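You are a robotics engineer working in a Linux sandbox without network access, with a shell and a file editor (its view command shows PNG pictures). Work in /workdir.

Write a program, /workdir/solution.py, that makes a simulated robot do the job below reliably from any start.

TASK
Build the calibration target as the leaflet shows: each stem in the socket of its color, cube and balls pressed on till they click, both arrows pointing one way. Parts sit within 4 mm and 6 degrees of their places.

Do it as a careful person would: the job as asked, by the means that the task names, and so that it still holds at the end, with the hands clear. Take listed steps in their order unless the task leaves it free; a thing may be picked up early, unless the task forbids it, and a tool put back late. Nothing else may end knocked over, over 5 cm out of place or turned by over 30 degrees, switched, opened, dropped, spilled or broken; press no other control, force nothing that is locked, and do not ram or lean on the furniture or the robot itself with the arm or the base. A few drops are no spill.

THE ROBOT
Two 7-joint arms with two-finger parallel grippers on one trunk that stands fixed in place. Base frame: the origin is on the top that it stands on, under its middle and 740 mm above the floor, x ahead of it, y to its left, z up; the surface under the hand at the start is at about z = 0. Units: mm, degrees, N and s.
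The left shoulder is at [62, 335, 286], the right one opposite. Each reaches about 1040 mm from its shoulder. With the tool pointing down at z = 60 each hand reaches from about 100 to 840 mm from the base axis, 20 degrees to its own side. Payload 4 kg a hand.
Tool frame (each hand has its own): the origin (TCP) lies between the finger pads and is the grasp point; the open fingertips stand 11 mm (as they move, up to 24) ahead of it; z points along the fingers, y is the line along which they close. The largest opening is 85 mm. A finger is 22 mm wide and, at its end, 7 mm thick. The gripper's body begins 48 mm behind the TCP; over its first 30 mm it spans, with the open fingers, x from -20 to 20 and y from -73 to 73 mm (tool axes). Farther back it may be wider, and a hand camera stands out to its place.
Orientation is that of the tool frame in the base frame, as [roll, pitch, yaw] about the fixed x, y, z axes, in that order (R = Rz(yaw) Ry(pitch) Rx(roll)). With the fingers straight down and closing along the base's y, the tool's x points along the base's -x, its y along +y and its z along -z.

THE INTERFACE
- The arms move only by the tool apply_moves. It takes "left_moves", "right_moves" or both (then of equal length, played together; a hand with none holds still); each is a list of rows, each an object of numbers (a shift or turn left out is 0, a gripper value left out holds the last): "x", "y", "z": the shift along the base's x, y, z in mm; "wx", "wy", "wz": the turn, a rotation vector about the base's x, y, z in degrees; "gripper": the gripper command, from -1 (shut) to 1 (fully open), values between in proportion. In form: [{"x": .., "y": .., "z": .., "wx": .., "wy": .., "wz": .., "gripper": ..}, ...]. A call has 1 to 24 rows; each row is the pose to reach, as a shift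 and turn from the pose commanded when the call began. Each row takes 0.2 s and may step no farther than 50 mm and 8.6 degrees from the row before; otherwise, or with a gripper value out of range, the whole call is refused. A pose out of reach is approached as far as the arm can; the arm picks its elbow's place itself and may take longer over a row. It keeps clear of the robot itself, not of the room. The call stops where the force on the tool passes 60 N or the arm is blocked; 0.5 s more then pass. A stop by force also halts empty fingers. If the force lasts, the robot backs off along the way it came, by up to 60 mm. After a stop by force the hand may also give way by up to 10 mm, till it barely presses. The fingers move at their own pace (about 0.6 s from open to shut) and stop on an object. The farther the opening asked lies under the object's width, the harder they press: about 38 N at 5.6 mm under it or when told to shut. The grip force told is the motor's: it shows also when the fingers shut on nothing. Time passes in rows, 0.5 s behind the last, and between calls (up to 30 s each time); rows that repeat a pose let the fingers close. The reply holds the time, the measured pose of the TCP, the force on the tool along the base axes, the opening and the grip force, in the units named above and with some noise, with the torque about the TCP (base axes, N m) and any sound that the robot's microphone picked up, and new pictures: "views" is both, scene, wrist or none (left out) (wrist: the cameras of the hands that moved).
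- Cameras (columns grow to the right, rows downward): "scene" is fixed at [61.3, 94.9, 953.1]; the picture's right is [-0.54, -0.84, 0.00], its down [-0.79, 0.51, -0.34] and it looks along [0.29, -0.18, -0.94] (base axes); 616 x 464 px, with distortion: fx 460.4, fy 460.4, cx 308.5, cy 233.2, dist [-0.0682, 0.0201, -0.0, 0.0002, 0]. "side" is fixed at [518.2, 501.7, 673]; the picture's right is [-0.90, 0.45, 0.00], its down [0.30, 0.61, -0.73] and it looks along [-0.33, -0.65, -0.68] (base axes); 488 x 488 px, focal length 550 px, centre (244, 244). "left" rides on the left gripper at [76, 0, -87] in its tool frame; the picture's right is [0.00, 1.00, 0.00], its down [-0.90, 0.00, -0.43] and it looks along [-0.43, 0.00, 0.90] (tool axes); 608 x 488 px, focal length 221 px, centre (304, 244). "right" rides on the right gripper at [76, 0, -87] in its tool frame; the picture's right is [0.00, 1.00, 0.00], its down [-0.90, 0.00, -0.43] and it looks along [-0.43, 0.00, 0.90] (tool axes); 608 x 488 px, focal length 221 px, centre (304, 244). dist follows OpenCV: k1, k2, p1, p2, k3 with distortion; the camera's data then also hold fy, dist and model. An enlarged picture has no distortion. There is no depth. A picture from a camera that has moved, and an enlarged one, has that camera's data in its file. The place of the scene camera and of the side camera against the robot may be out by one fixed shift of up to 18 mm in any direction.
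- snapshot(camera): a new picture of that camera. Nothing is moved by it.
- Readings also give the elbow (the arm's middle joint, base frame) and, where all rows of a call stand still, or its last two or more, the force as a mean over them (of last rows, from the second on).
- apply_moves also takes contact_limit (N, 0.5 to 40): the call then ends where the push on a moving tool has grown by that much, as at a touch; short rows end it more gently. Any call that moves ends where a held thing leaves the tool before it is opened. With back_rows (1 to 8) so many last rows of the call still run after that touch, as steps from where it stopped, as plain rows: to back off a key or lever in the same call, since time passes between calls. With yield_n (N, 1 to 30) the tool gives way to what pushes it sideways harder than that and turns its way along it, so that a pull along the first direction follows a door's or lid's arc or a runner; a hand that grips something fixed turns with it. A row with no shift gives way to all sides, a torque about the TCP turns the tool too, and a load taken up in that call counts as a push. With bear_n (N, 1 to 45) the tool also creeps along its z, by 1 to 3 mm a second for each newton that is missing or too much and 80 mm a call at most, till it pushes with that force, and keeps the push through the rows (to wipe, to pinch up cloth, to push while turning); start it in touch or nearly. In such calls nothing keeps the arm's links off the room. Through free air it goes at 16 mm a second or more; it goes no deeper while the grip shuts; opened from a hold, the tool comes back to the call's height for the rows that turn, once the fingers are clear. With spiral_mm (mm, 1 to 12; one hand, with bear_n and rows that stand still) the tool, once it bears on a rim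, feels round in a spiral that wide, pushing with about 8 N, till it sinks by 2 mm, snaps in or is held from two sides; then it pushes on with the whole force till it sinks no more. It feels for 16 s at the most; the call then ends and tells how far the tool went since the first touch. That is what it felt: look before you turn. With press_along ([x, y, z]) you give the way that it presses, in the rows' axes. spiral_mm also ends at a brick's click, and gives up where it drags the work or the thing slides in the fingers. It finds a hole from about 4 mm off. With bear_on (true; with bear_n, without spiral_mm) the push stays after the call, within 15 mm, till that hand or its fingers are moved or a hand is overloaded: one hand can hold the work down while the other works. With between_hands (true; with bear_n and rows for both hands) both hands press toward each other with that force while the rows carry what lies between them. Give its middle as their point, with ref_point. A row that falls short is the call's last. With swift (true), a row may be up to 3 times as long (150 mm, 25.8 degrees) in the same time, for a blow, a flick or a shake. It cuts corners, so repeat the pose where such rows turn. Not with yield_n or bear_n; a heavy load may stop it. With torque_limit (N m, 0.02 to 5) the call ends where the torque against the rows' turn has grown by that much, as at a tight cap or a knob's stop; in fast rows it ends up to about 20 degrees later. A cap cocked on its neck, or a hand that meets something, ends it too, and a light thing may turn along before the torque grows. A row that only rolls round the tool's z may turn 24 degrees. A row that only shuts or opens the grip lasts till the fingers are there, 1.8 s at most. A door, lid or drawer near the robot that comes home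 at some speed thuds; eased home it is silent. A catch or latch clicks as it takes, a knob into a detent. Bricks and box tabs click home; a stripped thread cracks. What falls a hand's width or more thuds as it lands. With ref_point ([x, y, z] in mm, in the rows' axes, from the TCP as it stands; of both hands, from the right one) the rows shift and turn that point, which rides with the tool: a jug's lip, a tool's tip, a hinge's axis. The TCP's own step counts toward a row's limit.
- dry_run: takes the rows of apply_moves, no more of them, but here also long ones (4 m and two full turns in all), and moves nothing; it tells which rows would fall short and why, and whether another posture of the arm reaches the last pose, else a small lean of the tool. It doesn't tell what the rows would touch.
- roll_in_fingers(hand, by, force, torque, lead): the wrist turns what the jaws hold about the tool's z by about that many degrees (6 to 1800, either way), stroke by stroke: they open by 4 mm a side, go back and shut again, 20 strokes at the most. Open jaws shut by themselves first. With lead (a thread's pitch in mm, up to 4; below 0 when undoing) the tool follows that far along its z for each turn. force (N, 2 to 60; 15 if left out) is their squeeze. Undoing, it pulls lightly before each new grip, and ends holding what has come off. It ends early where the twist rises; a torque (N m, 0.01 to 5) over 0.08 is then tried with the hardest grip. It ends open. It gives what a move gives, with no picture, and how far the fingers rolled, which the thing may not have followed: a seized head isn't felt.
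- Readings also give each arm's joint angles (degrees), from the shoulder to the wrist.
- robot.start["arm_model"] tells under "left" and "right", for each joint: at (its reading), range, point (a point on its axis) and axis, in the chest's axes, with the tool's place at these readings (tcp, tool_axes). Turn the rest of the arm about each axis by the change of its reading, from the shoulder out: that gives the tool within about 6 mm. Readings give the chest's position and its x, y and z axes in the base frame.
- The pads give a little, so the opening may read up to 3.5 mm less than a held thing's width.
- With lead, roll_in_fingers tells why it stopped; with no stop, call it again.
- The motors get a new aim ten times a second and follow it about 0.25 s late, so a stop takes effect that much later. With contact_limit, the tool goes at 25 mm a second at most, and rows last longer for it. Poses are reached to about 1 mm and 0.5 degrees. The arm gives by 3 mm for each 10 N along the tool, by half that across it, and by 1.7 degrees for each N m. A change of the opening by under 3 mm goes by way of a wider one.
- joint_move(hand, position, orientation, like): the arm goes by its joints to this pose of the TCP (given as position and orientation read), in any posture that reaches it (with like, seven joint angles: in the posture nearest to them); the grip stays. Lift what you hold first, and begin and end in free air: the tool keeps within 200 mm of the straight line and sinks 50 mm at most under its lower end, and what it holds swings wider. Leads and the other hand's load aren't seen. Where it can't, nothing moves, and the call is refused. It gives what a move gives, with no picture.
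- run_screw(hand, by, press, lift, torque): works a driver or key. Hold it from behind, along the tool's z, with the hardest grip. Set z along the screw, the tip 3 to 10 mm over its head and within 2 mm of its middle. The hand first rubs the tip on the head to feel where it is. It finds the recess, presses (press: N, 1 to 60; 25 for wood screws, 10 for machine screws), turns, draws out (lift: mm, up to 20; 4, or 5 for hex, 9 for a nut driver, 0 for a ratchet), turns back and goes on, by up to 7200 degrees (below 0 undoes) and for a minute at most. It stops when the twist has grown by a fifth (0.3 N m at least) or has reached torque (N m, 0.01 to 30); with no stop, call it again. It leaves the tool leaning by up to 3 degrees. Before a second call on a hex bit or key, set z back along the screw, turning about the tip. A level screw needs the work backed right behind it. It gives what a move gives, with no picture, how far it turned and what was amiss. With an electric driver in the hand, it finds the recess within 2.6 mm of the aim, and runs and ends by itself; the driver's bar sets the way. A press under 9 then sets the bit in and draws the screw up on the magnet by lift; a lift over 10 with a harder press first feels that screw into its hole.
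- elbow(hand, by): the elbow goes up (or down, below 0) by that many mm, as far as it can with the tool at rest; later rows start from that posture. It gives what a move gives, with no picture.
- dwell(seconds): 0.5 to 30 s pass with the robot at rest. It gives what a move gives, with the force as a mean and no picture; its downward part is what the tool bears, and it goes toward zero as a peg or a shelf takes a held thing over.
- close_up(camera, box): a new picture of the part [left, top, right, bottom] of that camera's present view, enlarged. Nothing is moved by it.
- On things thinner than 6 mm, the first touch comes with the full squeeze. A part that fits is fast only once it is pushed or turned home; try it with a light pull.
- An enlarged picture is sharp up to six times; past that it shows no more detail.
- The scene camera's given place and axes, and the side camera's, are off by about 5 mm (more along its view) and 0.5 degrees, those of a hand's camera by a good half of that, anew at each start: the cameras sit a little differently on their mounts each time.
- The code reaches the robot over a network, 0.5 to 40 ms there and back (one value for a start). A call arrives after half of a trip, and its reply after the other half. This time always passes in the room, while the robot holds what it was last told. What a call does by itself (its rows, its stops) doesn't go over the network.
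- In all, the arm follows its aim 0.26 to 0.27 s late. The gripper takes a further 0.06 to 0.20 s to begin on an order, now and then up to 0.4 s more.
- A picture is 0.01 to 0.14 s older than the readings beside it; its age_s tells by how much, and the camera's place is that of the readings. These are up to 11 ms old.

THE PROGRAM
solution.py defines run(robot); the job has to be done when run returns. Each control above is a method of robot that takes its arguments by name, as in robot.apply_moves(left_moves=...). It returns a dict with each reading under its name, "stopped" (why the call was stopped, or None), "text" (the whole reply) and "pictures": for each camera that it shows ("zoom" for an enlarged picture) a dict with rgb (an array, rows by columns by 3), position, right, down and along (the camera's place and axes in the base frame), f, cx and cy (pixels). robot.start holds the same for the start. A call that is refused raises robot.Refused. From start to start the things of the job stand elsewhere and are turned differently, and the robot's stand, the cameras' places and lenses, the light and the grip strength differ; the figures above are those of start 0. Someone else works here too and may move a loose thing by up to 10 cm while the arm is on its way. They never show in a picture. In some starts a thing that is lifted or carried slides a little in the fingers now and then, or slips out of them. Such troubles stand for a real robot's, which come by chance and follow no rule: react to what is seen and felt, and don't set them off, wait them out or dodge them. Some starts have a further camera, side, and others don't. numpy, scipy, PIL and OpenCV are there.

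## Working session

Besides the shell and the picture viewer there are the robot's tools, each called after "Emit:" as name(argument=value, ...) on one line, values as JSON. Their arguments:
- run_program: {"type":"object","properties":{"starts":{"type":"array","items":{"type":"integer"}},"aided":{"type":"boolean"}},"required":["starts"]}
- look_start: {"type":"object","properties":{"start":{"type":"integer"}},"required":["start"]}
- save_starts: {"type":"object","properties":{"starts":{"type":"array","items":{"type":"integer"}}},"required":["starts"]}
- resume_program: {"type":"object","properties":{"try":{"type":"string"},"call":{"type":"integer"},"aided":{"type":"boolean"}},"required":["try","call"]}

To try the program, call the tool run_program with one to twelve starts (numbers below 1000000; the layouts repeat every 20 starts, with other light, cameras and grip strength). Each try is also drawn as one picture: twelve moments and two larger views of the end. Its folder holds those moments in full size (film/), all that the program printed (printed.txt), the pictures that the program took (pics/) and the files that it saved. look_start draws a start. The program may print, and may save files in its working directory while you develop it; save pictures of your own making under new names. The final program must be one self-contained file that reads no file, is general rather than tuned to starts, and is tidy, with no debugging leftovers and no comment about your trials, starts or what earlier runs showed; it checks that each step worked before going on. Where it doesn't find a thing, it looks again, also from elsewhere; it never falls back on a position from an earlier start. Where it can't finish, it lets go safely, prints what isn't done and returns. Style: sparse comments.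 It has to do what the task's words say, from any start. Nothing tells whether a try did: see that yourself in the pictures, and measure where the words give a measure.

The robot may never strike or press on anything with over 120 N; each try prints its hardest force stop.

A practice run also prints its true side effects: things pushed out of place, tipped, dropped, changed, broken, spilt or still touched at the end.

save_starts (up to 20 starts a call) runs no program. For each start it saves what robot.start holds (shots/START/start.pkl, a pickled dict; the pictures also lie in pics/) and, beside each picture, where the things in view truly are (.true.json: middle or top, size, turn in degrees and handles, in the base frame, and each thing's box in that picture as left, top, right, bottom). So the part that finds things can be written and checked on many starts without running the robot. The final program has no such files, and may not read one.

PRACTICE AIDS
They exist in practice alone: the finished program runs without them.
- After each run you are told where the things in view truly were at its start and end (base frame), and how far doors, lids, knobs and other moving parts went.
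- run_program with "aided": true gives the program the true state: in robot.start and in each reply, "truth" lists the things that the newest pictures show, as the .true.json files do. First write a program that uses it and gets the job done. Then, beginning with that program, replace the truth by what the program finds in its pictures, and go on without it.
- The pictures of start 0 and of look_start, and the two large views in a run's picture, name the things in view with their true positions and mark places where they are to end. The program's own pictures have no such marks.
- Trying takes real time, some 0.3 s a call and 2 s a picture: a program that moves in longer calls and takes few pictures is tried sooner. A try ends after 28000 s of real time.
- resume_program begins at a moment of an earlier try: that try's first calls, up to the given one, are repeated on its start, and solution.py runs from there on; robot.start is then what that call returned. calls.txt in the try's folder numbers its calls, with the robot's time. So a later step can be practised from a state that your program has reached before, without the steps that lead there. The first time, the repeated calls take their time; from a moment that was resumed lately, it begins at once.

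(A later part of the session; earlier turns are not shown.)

```bash
cd /workdir; ls dev dev/src; wc -l dev/src/*
```

```text
dev:
build.sh
e1.py
e2.py
e3.py
e4.py
e5.py
e6.py
e7.py
ed.py
geo1.py
geo2.py
geo3.py
geo4.py
kin.py
log.txt
m.png
mont.py
old_20_arm.py
replay.py
scenes0.png
scenes12.png
scenes18.png
scenes6.png
sol.py
src
src_011
sumry.sh
t1.py
t10.py
t2.py
t3.py
t4.py
t5.py
t6.py
t7.py
t8.py
t9.py
tr.py
viz.py
xl2.py
xlib.py

dev/src:
00_head.py
10_vision.py
15_find.py
20_arm.py
30_parts.py
40_job.py
80_debug.py
90_record.py
   97 dev/src/00_head.py
  282 dev/src/10_vision.py
  143 dev/src/15_find.py
  176 dev/src/20_arm.py
  128 dev/src/30_parts.py
  466 dev/src/40_job.py
   54 dev/src/80_debug.py
   24 dev/src/90_record.py
 1370 total
```

```bash
cd /workdir/dev; cat src/00_head.py src/10_vision.py
```

```text
"""Builds the calibration target in the leaflet's order: cube, stems, balls.

Units are mm, degrees and N. A pose is a 4x4 matrix in the robot's base frame.
"""
import math
from contextlib import suppress
from functools import partial
from itertools import cycle, product

import cv2
import numpy as np
from scipy.spatial.transform import Rotation

# The base: origin on the table under its middle, x along its arrow.
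DISC_RADIUS, DISC_TOP = 88.0, 13.0
SOCKET_RADIUS, SOCKET_BORE, SOCKET_TOP = 11.0, 4.2, 32.0
SOCKETS = {"blue": (-48, -50), "green": (-52, 46), "yellow": (34, 60), "red": (40, -56)}
POST_TOP, PEG_TOP = 34.0, 46.0

# The parts: origin in the middle of the lower end, z up, the cube's x along its arrow.
CUBE_SIDE = 40.0
STEM_LENGTH = {"blue": 124.0, "green": 104.0, "yellow": 84.0, "red": 64.0}
STEM_RADIUS, FOOT_RADIUS, FOOT_LENGTH, PIN_RADIUS, PIN_LENGTH = 5.92, 4.0, 16.0, 3.0, 8.0
HOLDER_TOP = 22.0
BALL_RADIUS, BALL_MIDDLE, COLLAR_RADIUS = 12.5, 18.5, 9.0

X, Y, Z = np.eye(3)


class Trouble(Exception):
    """A step did not work; it may be tried again."""


# ---------------------------------------------------------------- geometry

def pose(position=(0, 0, 0), axes=np.eye(3)):
    result = np.eye(4)
    result[:3, :3], result[:3, 3] = axes, position
    return result


def shift(x=0.0, y=0.0, z=0.0):
    return pose((x, y, z))


def turn(x=0.0, y=0.0, z=0.0):
    return pose(axes=Rotation.from_rotvec([x, y, z], degrees=True).as_matrix())


def nudge(step):
    return shift(*step[:3]) @ turn(*step[3:])


def inverse(frame):
    return pose(-frame[:3, 3] @ frame[:3, :3], frame[:3, :3].T)


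def apply(frame, points):
    return np.asarray(points, float) @ frame[:3, :3].T + frame[:3, 3]


def difference(start, end):
    """Shift and rotation vector, along the base axes, that lead from start to end."""
    spin = Rotation.from_matrix(end[:3, :3] @ start[:3, :3].T).as_rotvec(degrees=True)
    return np.r_[end[:3, 3] - start[:3, 3], spin]


def gap(start, end):
    step = difference(start, end)
    return np.linalg.norm(step[:3]), np.linalg.norm(step[3:])


def unit(vectors):
    return vectors / np.maximum(np.linalg.norm(vectors, axis=-1, keepdims=True), 1e-9)


def wrap(angle):
    return (angle + 180) % 360 - 180


def heading(vector):
    return math.degrees(math.atan2(vector[1], vector[0]))


def lean(frame):
    return math.degrees(math.acos(np.clip(frame[2, 2], -1, 1)))


def flat(point, yaw=0.0, z=0.0):
    return shift(point[0], point[1], z) @ turn(z=yaw)


def hand_pose(point, yaw, pitch=0.0):
    """Fingers down, camera on the side that yaw names; pitch leans the wrist to that side."""
    return pose(point) @ turn(z=yaw) @ turn(y=pitch) @ turn(x=180)


# ---------------------------------------------------------------- pictures

class View:
    def __init__(self, picture, frame=None):
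        self.rgb = picture["rgb"]
        self.smooth = cv2.GaussianBlur(self.rgb.astype(np.float32), (0, 0), 0.9)
        self.size = np.array(self.rgb.shape[1::-1])
        self.focal = np.array([picture["f"], picture.get("fy", picture["f"])])
        self.centre = np.array([picture["cx"], picture["cy"]]) - 0.5
        self.bend = np.array(picture.get("dist", (0, 0)), float)[:2]
        self.frame = self.given_frame(picture) if frame is None else frame

    @staticmethod
    def given_frame(picture):
        axes = np.array([picture["right"], picture["down"], picture["along"]]).T
        return pose(picture["position"], Rotation.from_matrix(axes).as_matrix())

    @property
    def eye(self):
        return self.frame[:3, 3]

    def stretch(self, plane):
        square = np.minimum((plane ** 2).sum(-1, keepdims=True), 4)
        return 1 + self.bend[0] * square + self.bend[1] * square ** 2

    def project(self, points):
        local = (np.asarray(points, float) - self.eye) @ self.frame[:3, :3]
        plane = local[..., :2] / np.maximum(local[..., 2:], 1e-3)
        return self.centre + self.focal * plane * self.stretch(plane)

    def rays(self, pixels):
        bent = plane = (np.asarray(pixels, float) - self.centre) / self.focal
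        for _ in range(4):
            plane = bent / self.stretch(plane)
        return unit(np.concatenate([plane, np.ones_like(plane[..., :1])], -1)) @ self.frame[:3, :3].T

    def cast(self, pixels, z):
        """Where the pixels' rays meet the level z."""
        rays = self.rays(pixels)
        return self.eye + rays * (z - self.eye[2]) / np.minimum(rays[..., 2:], -1e-3)

    def scale(self, point):
        """Pixels per mm at that point."""
        return self.focal[0] / max((point - self.eye) @ self.frame[:3, 2], 1.0)

    def inside(self, pixels, margin=1):
        return ((pixels >= margin) & (pixels <= self.size - 1 - margin)).all(-1)

    def sample(self, pixels, image=None):
        image = self.smooth if image is None else image
        grid = np.clip(pixels, -9, 9999).astype(np.float32)
        grid = grid if grid.ndim == 3 else grid[None]
        values = cv2.remap(image, grid[..., 0], grid[..., 1], cv2.INTER_LINEAR,
                           borderMode=cv2.BORDER_REPLICATE)
        return values if np.ndim(pixels) == 3 else values[0]


# ---------------------------------------------------------------- outlines
# An outline lists visible edge points in the part's frame. Each row holds the point,
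# the tangent, the outward direction and the tone: 1 where the inside is the brighter
# side, -1 where it is the darker, 0 where it may be either.

def edge_rows(points, tangents, outward, tone):
    points, tangents, outward = np.broadcast_arrays(points, tangents, outward)
    return np.c_[points, tangents, outward, np.full(len(points), tone)]


def ring(centre, radius, tone=0, count=40, axis=Z):
    first = unit(np.cross(axis, X if abs(axis[0]) < 0.9 else Y))
    angles = np.arange(count)[:, None] * 2 * np.pi / count
    outward = np.cos(angles) * first + np.sin(angles) * np.cross(axis, first)
    return edge_rows(centre + radius * outward, np.cross(axis, outward), outward, tone)


def line(start, end, outward, tone=0, count=10):
    share = (np.arange(count)[:, None] + 1) / (count + 1)
    return edge_rows(start + share * (end - start), unit(end - start), outward, tone)


def polygon(corners, tone, spacing):
    """The corners run anticlockwise in the plane z = 0."""
    corners = np.c_[corners, np.zeros(len(corners))]
    return np.vstack([line(a, b, unit(np.cross(b - a, Z)), tone, int(np.linalg.norm(b - a) / spacing) + 1)
                      for a, b in zip(corners, np.roll(corners, -1, 0))])


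def placed(frame, rows):
    axes = frame[:3, :3].T
    return np.c_[apply(frame, rows[:, :3]), rows[:, 3:6] @ axes, rows[:, 6:9] @ axes, rows[:, 9]]


def cylinder(eye, radius, low, high, count, tone=0):
    """Both flanks and both rims, hidden stretches included."""
    rows = [ring(low * Z, radius, tone, 32), ring(high * Z, radius, tone, 32)]
    distance = np.hypot(*eye[:2])
    if distance > 1.5 * radius:
        for angle in math.atan2(eye[1], eye[0]) + np.array([-1, 1]) * math.acos(radius / distance):
            outward = np.array([math.cos(angle), math.sin(angle), 0])
            rows.append(line(radius * outward + low * Z, radius * outward + high * Z, outward, tone, count))
    return np.vstack(rows)


def unhidden(rows, eye, girth):
    """Drops what a turned body, of radius girth(z), hides from the eye."""
    steps = np.geomspace(0.6, 60, 28)[:, None, None]
    path = rows[:, :3] + steps * unit(eye - rows[:, :3])
    return rows[~(np.hypot(path[..., 0], path[..., 1]) < girth(path[..., 2]) - 0.08).any(0)]


def stem_girth(length, z):
    shoulder = length - PIN_LENGTH
    profile = [(0, FOOT_RADIUS - 1), (1, FOOT_RADIUS), (FOOT_LENGTH, FOOT_RADIUS),
               (FOOT_LENGTH + 0.4, STEM_RADIUS), (shoulder - 0.5, STEM_RADIUS), (shoulder - 0.1, STEM_RADIUS - 0.5),
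               (shoulder, PIN_RADIUS), (length - 1, PIN_RADIUS), (length, PIN_RADIUS - 1)]
    return np.interp(z, *zip(*profile), left=0, right=0)


def stem_outline(length, eye, above=0.0):
    shoulder = length - PIN_LENGTH
    rows = np.vstack([cylinder(eye, FOOT_RADIUS, 1.0, FOOT_LENGTH, 8),
                      cylinder(eye, STEM_RADIUS, FOOT_LENGTH + 0.4, shoulder - 0.5, 24),
                      cylinder(eye, PIN_RADIUS, shoulder, length - 1.0, 5)])
    return unhidden(rows[rows[:, 2] >= above], eye, partial(stem_girth, length))


def ball_girth(z):
    sphere = np.sqrt(np.maximum(BALL_RADIUS ** 2 - (z - BALL_MIDDLE) ** 2, 0))
    return np.maximum(sphere, COLLAR_RADIUS * ((z > 0) & (z < BALL_MIDDLE)))


def sphere_outline(eye, middle=BALL_MIDDLE * Z):
    share = BALL_RADIUS / np.linalg.norm(eye - middle)
    axis = unit(eye - middle)
    return ring(middle + BALL_RADIUS * share * axis, BALL_RADIUS * math.sqrt(1 - share ** 2), 0, 60, axis)


def ball_outline(eye):
    collar = cylinder(eye, COLLAR_RADIUS, 0.0, 9.0, 6)
    rows = np.vstack([sphere_outline(eye), collar[collar[:, 2] < 8.9], ring(0 * Z, COLLAR_RADIUS, 0, 45)])
    return unhidden(rows, eye, ball_girth)


CUBE_FACES = [turn(), turn(y=90), turn(y=-90), turn(x=90), turn(x=-90)]
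CODE_SQUARE = polygon(14.12 * np.array([(1, 1), (-1, 1), (-1, -1), (1, -1)]), -1, 2.0)
CUBE_ARROW = polygon([(12, 0), (-1, 10.3), (-1, 3.6), (-11, 3.6), (-11, -3.6), (-1, -3.6), (-1, -10.3)], 1, 2.0)


def cube_outline(eye):
    rows = [np.zeros((0, 10))]
    for index, face in enumerate(CUBE_FACES):
        frame = shift(z=CUBE_SIDE / 2) @ face @ shift(z=CUBE_SIDE / 2 + 0.3)
        if unit(eye - frame[:3, 3]) @ frame[:3, 2] > 0.25:
            rows.append(placed(frame, np.vstack([CODE_SQUARE, CUBE_ARROW]) if index == 0 else CODE_SQUARE))
    return np.vstack(rows)


def base_outline(eye, empty=tuple(SOCKETS)):
    rows = []
    for colour, (x, y) in SOCKETS.items():
        rows.append(ring(np.array([x, y, SOCKET_TOP]), SOCKET_RADIUS, 1, 36))
        if colour in empty:
            rows.append(ring(np.array([x, y, SOCKET_TOP]), SOCKET_BORE, -1, 28))
    rim = ring(DISC_TOP * Z, DISC_RADIUS, -1, 90)
    rows.append(rim[((eye - rim[:, :3]) * rim[:, 6:9]).sum(1) < 0])
    return np.vstack(rows)


# ---------------------------------------------------------------- fitting outlines to edges

def in_picture(view, rows):
    """Pixels and outward picture normals of an outline in the base frame."""
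    pixels = view.project(rows[:, :3])
    tangents = view.project(rows[:, :3] + 0.05 * rows[:, 3:6]) - pixels
    normals = unit(tangents[:, ::-1] * (1, -1))
    outward = view.project(rows[:, :3] + 0.05 * rows[:, 6:9]) - pixels
    return pixels, normals * np.where((normals * outward).sum(1) < 0, -1, 1)[:, None]


def contrast(inner, outer, tone):
    """Relative strength of an edge of the expected tone."""
    step = inner - outer
    strength = np.where(tone == 0, np.linalg.norm(step, axis=-1) / 1.4,
                        tone * (inner.max(-1) - outer.max(-1)))
    return strength / (0.5 * (inner + outer).mean(-1) + 40)


def nearest_edges(view, rows, reach):
    """For each outline point: the edge pixel, the normal, its offset and whether there is an edge."""
    pixels, normals = in_picture(view, rows)
    span = max(3.0, reach * view.scale(rows[:, :3].mean(0)))
    offsets = np.arange(-math.ceil(span) - 1, math.ceil(span) + 1.1, 0.5)
    profile = view.sample(pixels[:, None] + offsets[:, None] * normals[:, None])
    inner, outer, offsets = profile[:, :-4], profile[:, 4:], offsets[2:-2]
    strength = contrast(inner, outer, rows[:, 9:])
    peak = (strength[:, 1:-1] >= strength[:, :-2]) & (strength[:, 1:-1] > strength[:, 2:])
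    merit = peak * np.sqrt(np.maximum(strength[:, 1:-1], 0)) * np.exp(-(offsets[1:-1] / span) ** 2)
    best = merit.argmax(1) + 1
    index = np.arange(len(rows))
    slope = np.linalg.norm(inner - outer, axis=-1)
    before, at, after = (slope[index, best + k] for k in (-1, 0, 1))
    offset = offsets[best] + 0.25 * np.clip((before - after) / np.minimum(before - 2 * at + after, -1e-6), -2, 2)
    found = (merit.max(1) > 0) & (strength[index, best] > 0.035) & view.inside(pixels, 3)
    return pixels + offset[:, None] * normals, normals, offset, found


def solve(misses, start, spread, tolerance, worth):
    """Robust least squares with a prior about zero; all the misses count as worth independent ones."""
    values = start.copy()
    for _ in range(2):
        miss = misses(values)
        slopes = np.array([(misses(values + 1e-3 * e) - miss) / 1e-3 for e in np.eye(len(values))]).T
        weights = worth / max(len(miss), worth) / (1 + (miss / tolerance) ** 2) ** 1.5 / 0.3 ** 2
        normal = slopes.T @ (slopes * weights[:, None]) + np.diag(spread ** -2.0)
        values -= np.linalg.solve(normal, slopes.T @ (weights * miss) + values / spread ** 2)
    return values


def fit(views, outline, place, spread, reach, start=0.0):
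    """Fits the values of place(values, view), a part's pose, to the views' edges.

    Gives the values and the share of the outline that lies on edges.
    """
    spread = np.maximum(np.asarray(spread, float), 1e-3)
    values = np.zeros(len(spread)) + start
    reaches = np.r_[np.geomspace(reach, 0.4, 5), 0.4]
    for step, width in enumerate(reaches):
        marks, hits = [], [np.zeros(1)]
        for view in views:
            frame = place(values, view)
            rows = outline(apply(inverse(frame), view.eye))
            if len(rows):
                edges, normals, offsets, found = nearest_edges(view, placed(frame, rows), width)
                scale = view.scale(frame[:3, 3])
                marks.append((view, rows[found, :3], edges[found], normals[found] / scale))
                hits.append(found & (np.abs(offsets) < max(1.2, 0.25 * scale)))
        if step == len(reaches) - 1 or not marks:
            return values, np.concatenate(hits).mean()

        def misses(trial):
            return np.concatenate([((view.project(apply(place(trial, view), points)) - edges) * normals).sum(1)
                                   for view, points, edges, normals in marks])

        values = solve(misses, values, spread, 0.4 * width, 20 * len(views) ** 2)


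def locate(views, outline, guess, spread, reach=2.0, about=None):
    """Refines a part's pose; spread bounds its shifts and turns in the frame about."""
    about = guess if about is None else about
    rest = inverse(about) @ guess

    def place(values, _view=None):
        return about @ nudge(values) @ rest

    values, support = fit(views, outline, place, spread, reach)
    return place(values), support


def likeliest(view, outline, guesses, blur, count=3):
    """The guesses whose outlines lie best on the picture's edges, at a coarse scale."""
    width = max(1.0, blur * view.scale(guesses[0][:3, 3]))
    image = cv2.GaussianBlur(view.smooth, (0, 0), 0.5 * width)
    merits, rows, seen_from = [], None, None
    for guess in guesses:
        eye = apply(inverse(guess), view.eye)
        if rows is None or unit(eye) @ seen_from < 0.995:
            rows, seen_from = outline(eye), unit(eye)
        pixels, normals = in_picture(view, placed(guess, rows))
        inner, outer = view.sample(np.array([pixels - width * normals, pixels + width * normals]), image)
        strength = np.clip(contrast(inner, outer, rows[:, 9]), -0.3, 0.3) * view.inside(pixels)
        merits.append(strength.sum() / (len(rows) + 10))
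    return [guesses[i] for i in np.argsort(merits)[::-1][:count]]


def search(view, outline, guesses, spread, radius, step, middle=0 * Z):
    """The pose within the radius of any guess that fits the picture best, and its support."""
    offsets = np.arange(-radius, radius + 0.1, step)
    around = [shift(x, y) @ guess for guess in guesses for x, y in product(offsets, repeat=2)]
    fits = [locate([view], outline, guess, spread, step, pose(apply(guess, middle)))
            for guess in guesses[:1] + likeliest(view, outline, around, step / 2)]
    return max(fits, key=lambda found: found[1])
```

```bash
cd /workdir/dev; cat src/15_find.py
```

```text
# ---------------------------------------------------------------- finding things on the table

CELL, TALLEST = 2.5, 270
GRID = np.stack(np.meshgrid(np.arange(-250, 850, CELL), np.arange(-750, 750, CELL), indexing="ij"), -1)
HUES = {"red": (0.87, 0.49, 0.12), "yellow": (0.15, 0.99, 0.3),
        "green": (-0.96, 0.28, 0.1), "blue": (-0.47, -0.88, 0.2)}


def ramp(values, low, high):
    return np.clip((values - low) / (high - low), 0, 1).astype(np.float32)


def on_level(points, z):
    return np.concatenate([points[..., :2], np.full_like(points[..., :1], z)], -1)


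def round_mean(layer, inner, outer):
    steps = CELL * np.arange(-int(outer / CELL), int(outer / CELL) + 1)
    radius = np.hypot(*np.meshgrid(steps, steps))
    kernel = ((radius >= inner) & (radius <= outer)).astype(np.float32)
    return cv2.filter2D(layer, -1, kernel / kernel.sum())


class Overview:
    """A wide picture, read for colours and laid out over the table."""

    def __init__(self, view):
        self.view = view
        red, green, blue = np.log(view.smooth + 8).transpose(2, 0, 1)
        self.light = (red + green + blue) / 3
        self.redness, self.warmth = red - green, (red + green) / 2 - blue
        pixels = view.project(on_level(GRID[100:300:2, 120:480:2], 0))
        samples = view.sample(pixels[view.inside(pixels)], np.dstack([self.warmth, self.redness, self.light]))
        warmth, redness, light = samples[samples[:, 2] > np.percentile(samples[:, 2], 90) - 0.7].T
        levels = np.arange(-0.1, 0.5, 0.01)
        counts = np.array([(np.abs(warmth - level) < 0.02).sum() for level in levels])
        level = levels[np.nonzero(counts >= 0.35 * counts.max())[0][-1]]
        bare = np.abs(warmth - level + 0.01) < 0.04
        self.coolness = np.median(warmth[bare]) - self.warmth
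        self.light -= np.median(light[bare])
        off = np.hypot(self.coolness, self.redness - np.median(redness[bare]))
        self.table = ramp(off, 0.075, 0.05) * ramp(self.light, -1.1, -0.9)

    def colour(self, name):
        x, y, floor = HUES[name]
        along, across = x * self.redness + y * self.warmth, x * self.warmth - y * self.redness
        return ramp(along - 2 * np.abs(across), floor, floor + 0.25)

    def layer(self, image, z, grid=GRID):
        pixels = self.view.project(on_level(grid, z))
        return self.view.sample(pixels, image) * self.view.inside(pixels)

    def bare_around(self, z, inner, outer):
        return round_mean(self.layer(self.table, z), inner, outer)


def peaks(score, least, apart=28.0, count=8):
    """Grid indices of the highest separate peaks."""
    score, found = score.copy(), []
    while len(found) < count and score.max() > least:
        found.append(np.unravel_index(score.argmax(), score.shape))
        score[np.linalg.norm(GRID - GRID[found[-1]], axis=-1) < apart] = 0
    return found


def agreed(scores):
    """Sums the cameras' scores, allowing for their small errors."""
    return sum(0.5 * score + 0.5 * round_mean(cv2.dilate(score, np.ones((7, 7))), 0, 6) for score in scores)


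def find_base(overviews):
    best, found = 1.8, None
    for overview in overviews:
        layers = {name: round_mean(overview.layer(overview.colour(name), SOCKET_TOP), 0, 9) for name in SOCKETS}
        for yaw in range(0, 360, 4):
            score = 0
            for name, socket in SOCKETS.items():
                cells = np.round(apply(turn(z=yaw), (*socket, 0))[:2] / CELL).astype(int)
                score = score + np.roll(np.minimum(1.5 * layers[name], 0.9 + 0.1 * layers[name]), -cells, (0, 1))
            if score.max() > best:
                best, found = score.max(), flat(GRID[np.unravel_index(score.argmax(), score.shape)], yaw)
    return found


def find_cubes(overviews):
    """Poses of code faces on the table; the turn is known to a quarter only."""
    steps = CELL / 3 * np.arange(-34, 35)
    x, y = np.meshgrid(steps, steps, indexing="ij")
    yaws, scores = np.arange(0, 90, 7.5), []
    layers = [(overview.layer(np.exp(overview.light), CUBE_SIDE), ramp(overview.bare_around(20, 35, 50), 0.2, 0.6))
              for overview in overviews]
    for yaw in np.radians(yaws):
        size = np.maximum(abs(x * math.cos(yaw) + y * math.sin(yaw)), abs(y * math.cos(yaw) - x * math.sin(yaw)))
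        margin, frame = (cv2.resize(np.float32((size > low) & (size < high)), (23, 23), interpolation=cv2.INTER_AREA)
                         for low, high in ((15, 19), (10, 13)))
        views = []
        for layer, free in layers:
            means = [cv2.filter2D(layer, -1, part / part.sum()) for part in (margin, frame)]
            spread = cv2.filter2D(layer ** 2, -1, margin / margin.sum()) - means[0] ** 2
            views.append(free * ramp(means[0] - means[1] - np.sqrt(np.maximum(spread, 0)), 0.05, 0.6))
        scores.append(agreed(views))
    scores = np.array(scores)
    return [flat(GRID[at], yaws[scores[:, at[0], at[1]].argmax()]) for at in peaks(scores.max(0), 0.25, 50.0)]


def find_stems(overviews, colour):
    length, scores = STEM_LENGTH[colour], []
    foot = HOLDER_TOP - FOOT_LENGTH
    for overview in overviews:
        image = overview.colour(colour)
        layers = [overview.layer(image, z) for z in np.linspace(HOLDER_TOP + 4, foot + length - 12, 5)]
        body = np.mean(layers, 0)
        bulky = round_mean(np.float32(overview.bare_around(HOLDER_TOP, 0, 55) < 0.01), 0, 52) > 0.002
        scores.append(~bulky * ramp(round_mean(body, 0, 4) - round_mean(body, 12, 16), 0.15, 0.8))
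    return [flat(GRID[at], z=foot) for at in peaks(agreed(scores), 0.25, 45.0)]


def find_balls(overviews):
    scores = []
    for overview in overviews:
        grey = ramp(overview.coolness, 0.04, 0.11) * ramp(overview.coolness, 0.3, 0.24) * ramp(overview.light, -0.9, -0.6)
        free = ramp(overview.bare_around(BALL_MIDDLE, 17, 24), 0.5, 0.85)
        scores.append(free * ramp(round_mean(overview.layer(grey, BALL_MIDDLE), 0, 10), 0.45, 0.9))
    return [flat(GRID[at]) for at in peaks(agreed(scores), 0.55, 24.0)]


def table_outline(overviews):
    bare = np.max([overview.layer(overview.table, 0) for overview in overviews], 0)
    _, patches = cv2.connectedComponents(np.uint8(round_mean(bare, 0, 15) > 0.9))
    return cv2.convexHull(np.float32(GRID[patches == np.bincount(patches[patches > 0], minlength=1).argmax()]))


def clutter(overviews):
    """Columns (x, y, radius, top) that enclose whatever no picture shows to be free."""
    grid = GRID[::6, ::6]
    solid, top = np.ones(grid.shape[:2], bool), np.zeros(grid.shape[:2])
    for z in range(5, TALLEST, 15):
        for overview in overviews:
            solid &= overview.layer(overview.table, z, grid) < 0.5
        top[solid] = z + 5
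    return np.c_[grid[top > 0], np.full((top > 0).sum(), 10.0), top[top > 0]]
```

```bash
cd /workdir/dev; cat src/20_arm.py src/30_parts.py
```

```text
# ---------------------------------------------------------------- the arms

CAMERA_AXES = Rotation.from_matrix([[0, -0.9028, -0.4301], [1, 0, 0], [0, -0.4301, 0.9028]]).as_matrix()
CAMERA_MOUNT = pose((76.3, 0, -86.7), CAMERA_AXES)
ROW_KEYS = ("x", "y", "z", "wx", "wy", "wz")
FULL_WIDTH, WRIST_LENGTH = 85.0, 309.5
PARK_POSTURE = [-8, 7, 0, 86, 0, 87, 99]


def hand_points(width):
    """Points on the outside of a hand with that opening, in the tool frame; the fingertips come first."""
    inner, tip = width / 2, math.sqrt(57 ** 2 - ((width - 12) / 2) ** 2) - 32.7
    corners = [(11, inner, tip), (11, inner + 7, tip), (11, inner + 14, 5), (18, inner + 30, -20),
               (18, inner / 2 + 48, -45), (20, 70, -68), (20, 20, -48), (27, 27, -98), (32, 32, -200), (32, 32, -300)]
    points = [(a * x, b * y, z) for x, y, z in corners for a in (1, -1) for b in (1, -1)]
    boxes = [(63, 17, -82), (80, 17, -82), (97, 17, -82), (97, 17, -116), (-36, 18, -80), (-55, 18, -80),
             (-55, 18, -120), (40, 45, -140), (75, 45, -140), (75, 20, -140)]
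    return np.array(points + [(x, b * y, z) for x, y, z in boxes for b in (1, -1)])


def twist_between(start, end):
    """The turn about the vertical that brings start nearest to end."""
    _, _, z, w = Rotation.from_matrix(end[:3, :3] @ start[:3, :3].T).as_quat()
    return wrap(2 * math.degrees(math.atan2(z, w)))


def blend(start, end, share, twist):
    rest = difference(start, turn(z=-twist) @ end)[3:]
    axes = (turn(z=share * twist) @ turn(*share * rest) @ start)[:3, :3]
    return pose(start[:3, 3] + share * (end[:3, 3] - start[:3, 3]), axes)


def glide(start, end, speed, twist):
    """Row poses that ease in and out; speed is in mm per row."""
    angle = abs(twist) + gap(start, turn(z=-twist) @ end)[1]
    length = max(gap(start, end)[0] / speed, angle / 8.3)
    steps = [0.5, 0.4, 0.12] if length > 0.3 else [1.0]
    while sum(steps) < length:
        steps.insert(1, 1.0)
    return [blend(start, end, share, twist) for share in np.cumsum(steps) / sum(steps)]


def raised(frame, z):
    return shift(z=max(0.0, z - frame[2, 3])) @ frame


class Arm:
    def __init__(self, robot, name, readings, over_table):
        self.robot, self.name, self.readings = robot, name, readings
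        self.side = 1 if name == "left" else -1
        chest = pose(readings["chest position"], np.array(readings["chest axes"]).T)
        self.shoulder = apply(chest, robot.start["arm_model"][name]["point"][1])
        self.park = over_table(hand_pose((420, 380 * self.side, 380), -90 * self.side))
        self.mount = CAMERA_MOUNT
        self.aim = self.pose
        self.snapped = False

    @property
    def pose(self):
        axes = Rotation.from_euler("xyz", self.readings[f"{self.name}_orientation"], degrees=True).as_matrix()
        return pose(self.readings[f"{self.name}_position"], axes)

    @property
    def width(self):
        return float(self.readings[f"{self.name}_width"])

    def to_wrist(self, tool):
        return apply(tool, -WRIST_LENGTH * Z) - self.shoulder

    def wind(self, tool):
        """Roughly the angle of the last joint."""
        return wrap(heading(tool[:3, 0]) - heading(self.to_wrist(tool)))

    def twist(self, start, end):
        """The turn about the vertical that keeps the last joint off its ends."""
        shortest = twist_between(start, end)
        swing = wrap(heading(self.to_wrist(end)) - heading(self.to_wrist(start)))
        if abs(shortest) < 15 and abs(swing) < 15:
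            return shortest
        return shortest + 360 * round((self.wind(end) - self.wind(start) + swing - shortest) / 360)

    def strain(self, tool):
        """A cost that grows as the hand leans and as the arm nears its limits."""
        reach, wind, tilt = np.linalg.norm(self.to_wrist(tool)), abs(self.wind(tool)), 180 - lean(tool)
        if not 248 < reach < 728 or wind > 160 or tilt > 62:
            return math.inf
        return (max(0, 290 - reach, reach - 620) / 4) ** 2 + (max(0, wind - 60) / 6) ** 2 + tilt * (8 + tilt / 5)

    def take(self, reply):
        self.readings.update(reply)
        heard = [line for line in reply["text"].lower().splitlines() if line.startswith("heard")]
        self.snapped |= any("snap" in line or "click" in line for line in heard)

    def rows(self, poses, width=None):
        grip = {} if width is None else {"gripper": float(np.clip(2 * width / FULL_WIDTH - 1, -1, 1))}
        return {f"{self.name}_moves": [dict(zip(ROW_KEYS, difference(self.aim, p).tolist()), **grip) for p in poses]}

    def play(self, poses, width=None, **options):
        """One call; gives why it was stopped, if it was."""
        self.take(self.robot.apply_moves(**self.rows(poses, width), **options))
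        distance, angle = gap(poses[-1], self.pose)
        self.aim = poses[-1] if distance < 1.8 and angle < 1.0 and not self.readings["stopped"] else self.pose
        return self.readings["stopped"]

    def move(self, target, speed=45.0, width=None, **options):
        for _ in range(5):
            poses = glide(self.aim, target, speed, self.twist(self.aim, target))
            poses = poses if len(poses) <= 24 else poses[:16]
            if self.play(poses, width, **options):
                raise Trouble(f"the {self.name} arm was stopped: {self.readings['stopped']}")
            distance, angle = gap(target, self.pose)
            if distance < 2.5 and angle < 1.5:
                return
            if "out of reach" in self.readings["text"] and max(gap(poses[-1], self.pose)) > 4:
                break
        raise Trouble(f"the {self.name} arm falls short")

    def settle(self, target):
        """Takes out what is left of the error across the way down."""
        for _ in range(3):
            error = difference(self.pose, target)[:3]
            if np.hypot(*error[:2]) > 0.5:
                self.play([pose(0.6 * error) @ self.aim] * 2)

    def push(self, depth, force):
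        """Slowly down until the push has grown by that force."""
        drops = np.linspace(0, depth, min(24, int(depth / 1.5) + 1) + 1)[1:]
        self.play([shift(z=-drop) @ self.aim for drop in drops], contact_limit=force)

    def can_follow(self, waypoints):
        poses, start = [], self.aim
        for end in waypoints:
            twist = self.twist(start, end)
            count = int(abs(twist) / 70) + 1
            poses += [blend(start, end, (k + 1) / count, twist) for k in range(count)]
            start = end
        try:
            return "fall short" not in self.robot.dry_run(**self.rows(poses))["text"]
        except self.robot.Refused:
            return False

    def swing_to_park(self):
        """Goes by the joints, which also brings the arm into its usual posture."""
        with suppress(Trouble):
            self.move(raised(self.aim, self.park[2, 3]))
        angles = Rotation.from_matrix(self.park[:3, :3]).as_euler("xyz", degrees=True)
        with suppress(self.robot.Refused):
            self.take(self.robot.joint_move(hand=self.name, position=self.park[:3, 3].tolist(),
                                            orientation=angles.tolist(), like=PARK_POSTURE))
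            self.aim = self.pose

    @property
    def parked(self):
        return gap(self.pose, self.park)[0] < 10

    @property
    def wound_up(self):
        return max(np.abs(self.readings[f"{self.name}_joint angles"][:5:2])) > 115

    def grip(self, width):
        self.play([self.aim] * 2, width)

    def look(self, point=None, radius=0.0):
        """A picture of the hand's camera, enlarged around the point if one is given."""
        if point is None:
            picture = self.robot.snapshot(camera=self.name)["pictures"][self.name]
        else:
            wide = View(self.robot.start["pictures"][self.name], self.pose @ self.mount)
            half = np.maximum(1.15 * radius * wide.scale(point), wide.size / 12)
            middle = wide.project(point)
            box = np.r_[np.clip(middle - half, 0, wide.size - 40), np.clip(middle + half, 40, wide.size)]
            picture = self.robot.close_up(camera=self.name, box=box.round().astype(int).tolist())["pictures"]["zoom"]
        tool = pose(self.pose[:3, 3], View.given_frame(picture)[:3, :3] @ CAMERA_AXES.T)
        return View(picture, tool @ self.mount)


# ---------------------------------------------------------------- the parts

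PITCHES = (0, 12, -12, 22, -22, 33, -33, 45, -45)


class Part:
    """A part is gripped at the height hold, which then lies depth ahead of the TCP; it sinks in by stroke."""

    spins = range(0, 360, 15)
    clicks = True

    def __init__(self, name, seat):
        self.name, self.seat = name, seat
        self.pose = self.home = self.arm = self.held = None
        self.failed_grasps = []
        self.done = False

    @property
    def opening(self):
        return self.width + 23

    def spine(self):
        return np.linspace(0, self.height, int(self.height / 14) + 2)[:, None] * Z

    def columns(self):
        points = apply(self.pose, self.spine())
        return np.c_[points[:, :2], np.full(len(points), self.radius), points[:, 2] + self.radius * (lean(self.pose) > 30)]

    def hull(self):
        """Points on the part's outside."""
        return np.vstack([self.spine() + self.radius * side for side in (X, Y, -X, -Y)])

    def headings(self):
        if lean(self.pose) < 30:
            return range(0, 360, 15)
        return heading(self.pose[:3, 2]) + np.array([0, 180])

    def grasps(self):
        floor = self.pose[2, 3]
        for yaw, pitch in product(self.headings(), PITCHES):
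            tool = hand_pose(apply(self.pose, self.hold * Z), yaw, pitch) @ shift(z=-self.depth)
            yield shift(z=max(0, floor + 2.5 - apply(tool, hand_points(self.width)[:8])[:, 2].min())) @ tool

    def attitudes(self, place):
        return [place]

    def resting(self, view, guess):
        """The pose near the guess that fits the picture best, and its support."""
        return search(view, self.shown, self.attitudes(guess), self.slack, 6, 2, self.hold * Z)

    def shown(self, eye):
        return self.outline(eye)

    def close_up(self, arm, frame):
        return arm.look(apply(frame, 0.6 * self.height * Z), max(self.view_radius, 0.45 * self.height))


class Cube(Part):
    width = height = CUBE_SIDE
    radius, hold, depth, stroke = 26.0, 20.0, 12.0, PEG_TOP - POST_TOP
    spins, seat_view = (0,), 95
    slack, play, view_radius = (3, 3, 0, 0, 0, 5), (0.5, 0.5, 3, 1, 1, 2), 40
    outline = staticmethod(cube_outline)
    find = staticmethod(find_cubes)

    def __init__(self):
        super().__init__("cube", shift(z=POST_TOP))

    def headings(self):
        axis = min(self.pose[:3, :3].T, key=lambda direction: abs(direction[2]))
        return heading(axis) + np.arange(0, 360, 90)

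    def attitudes(self, place):
        return [place @ turn(z=yaw) for yaw in range(0, 360, 90)]


class Stem(Part):
    width, radius, depth, stroke = 2 * STEM_RADIUS, STEM_RADIUS, 4.5, FOOT_LENGTH
    clicks, seat_view = False, 50
    slack, play, view_radius = (3, 3, 0, 0.5, 0.5, 0), (0.5, 0.5, 2, 0.4, 0.4, 0), 35

    def __init__(self, colour):
        super().__init__(f"{colour} stem", shift(*SOCKETS[colour], SOCKET_TOP - FOOT_LENGTH))
        self.colour, self.height = colour, STEM_LENGTH[colour]
        self.hold = self.height - 22.5

    def outline(self, eye):
        return stem_outline(self.height, eye)

    def shown(self, eye):
        return stem_outline(self.height, eye, FOOT_LENGTH + 1)

    def find(self, overviews):
        return find_stems(overviews, self.colour)


class Ball(Part):
    width, height = 2 * BALL_RADIUS, BALL_MIDDLE + BALL_RADIUS
    radius, hold, depth, stroke = BALL_RADIUS, BALL_MIDDLE, 9.0, PIN_LENGTH
    slack, play, view_radius = (3, 3, 0, 0, 0, 0), (0.7, 0.7, 3, 1, 1, 0), 28
    seat_view = 32
    outline = staticmethod(ball_outline)
    find = staticmethod(find_balls)

    def __init__(self, stem):
        super().__init__(f"ball on the {stem.name}", stem.seat @ shift(z=stem.height - PIN_LENGTH))
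        self.stem = stem


def overlaps(points, columns):
    """For each point and column: how far the point lies inside the column's side and under its top."""
    near = columns[np.linalg.norm(columns[:, :2] - points[:, :2].mean(0), axis=1) < 260]
    side = near[:, 2] - np.linalg.norm(points[:, None, :2] - near[:, :2], axis=-1)
    return side, near[:, 3] - points[:, 2:]


def crowding(points, columns):
    depth = np.minimum(*overlaps(points, columns)).max(1, initial=-99)
    depth[8:] = np.maximum(depth[8:], 5 - points[8:, 2])
    return (np.clip(depth + 12, 0, 40) ** 2).sum() / 4


def headroom(points, columns, margin=18.0):
    """How far the points have to rise to clear the columns."""
    side, under = overlaps(points, columns)
    return max(under[side > -margin].max(initial=-99), -points[:, 2].min())
```

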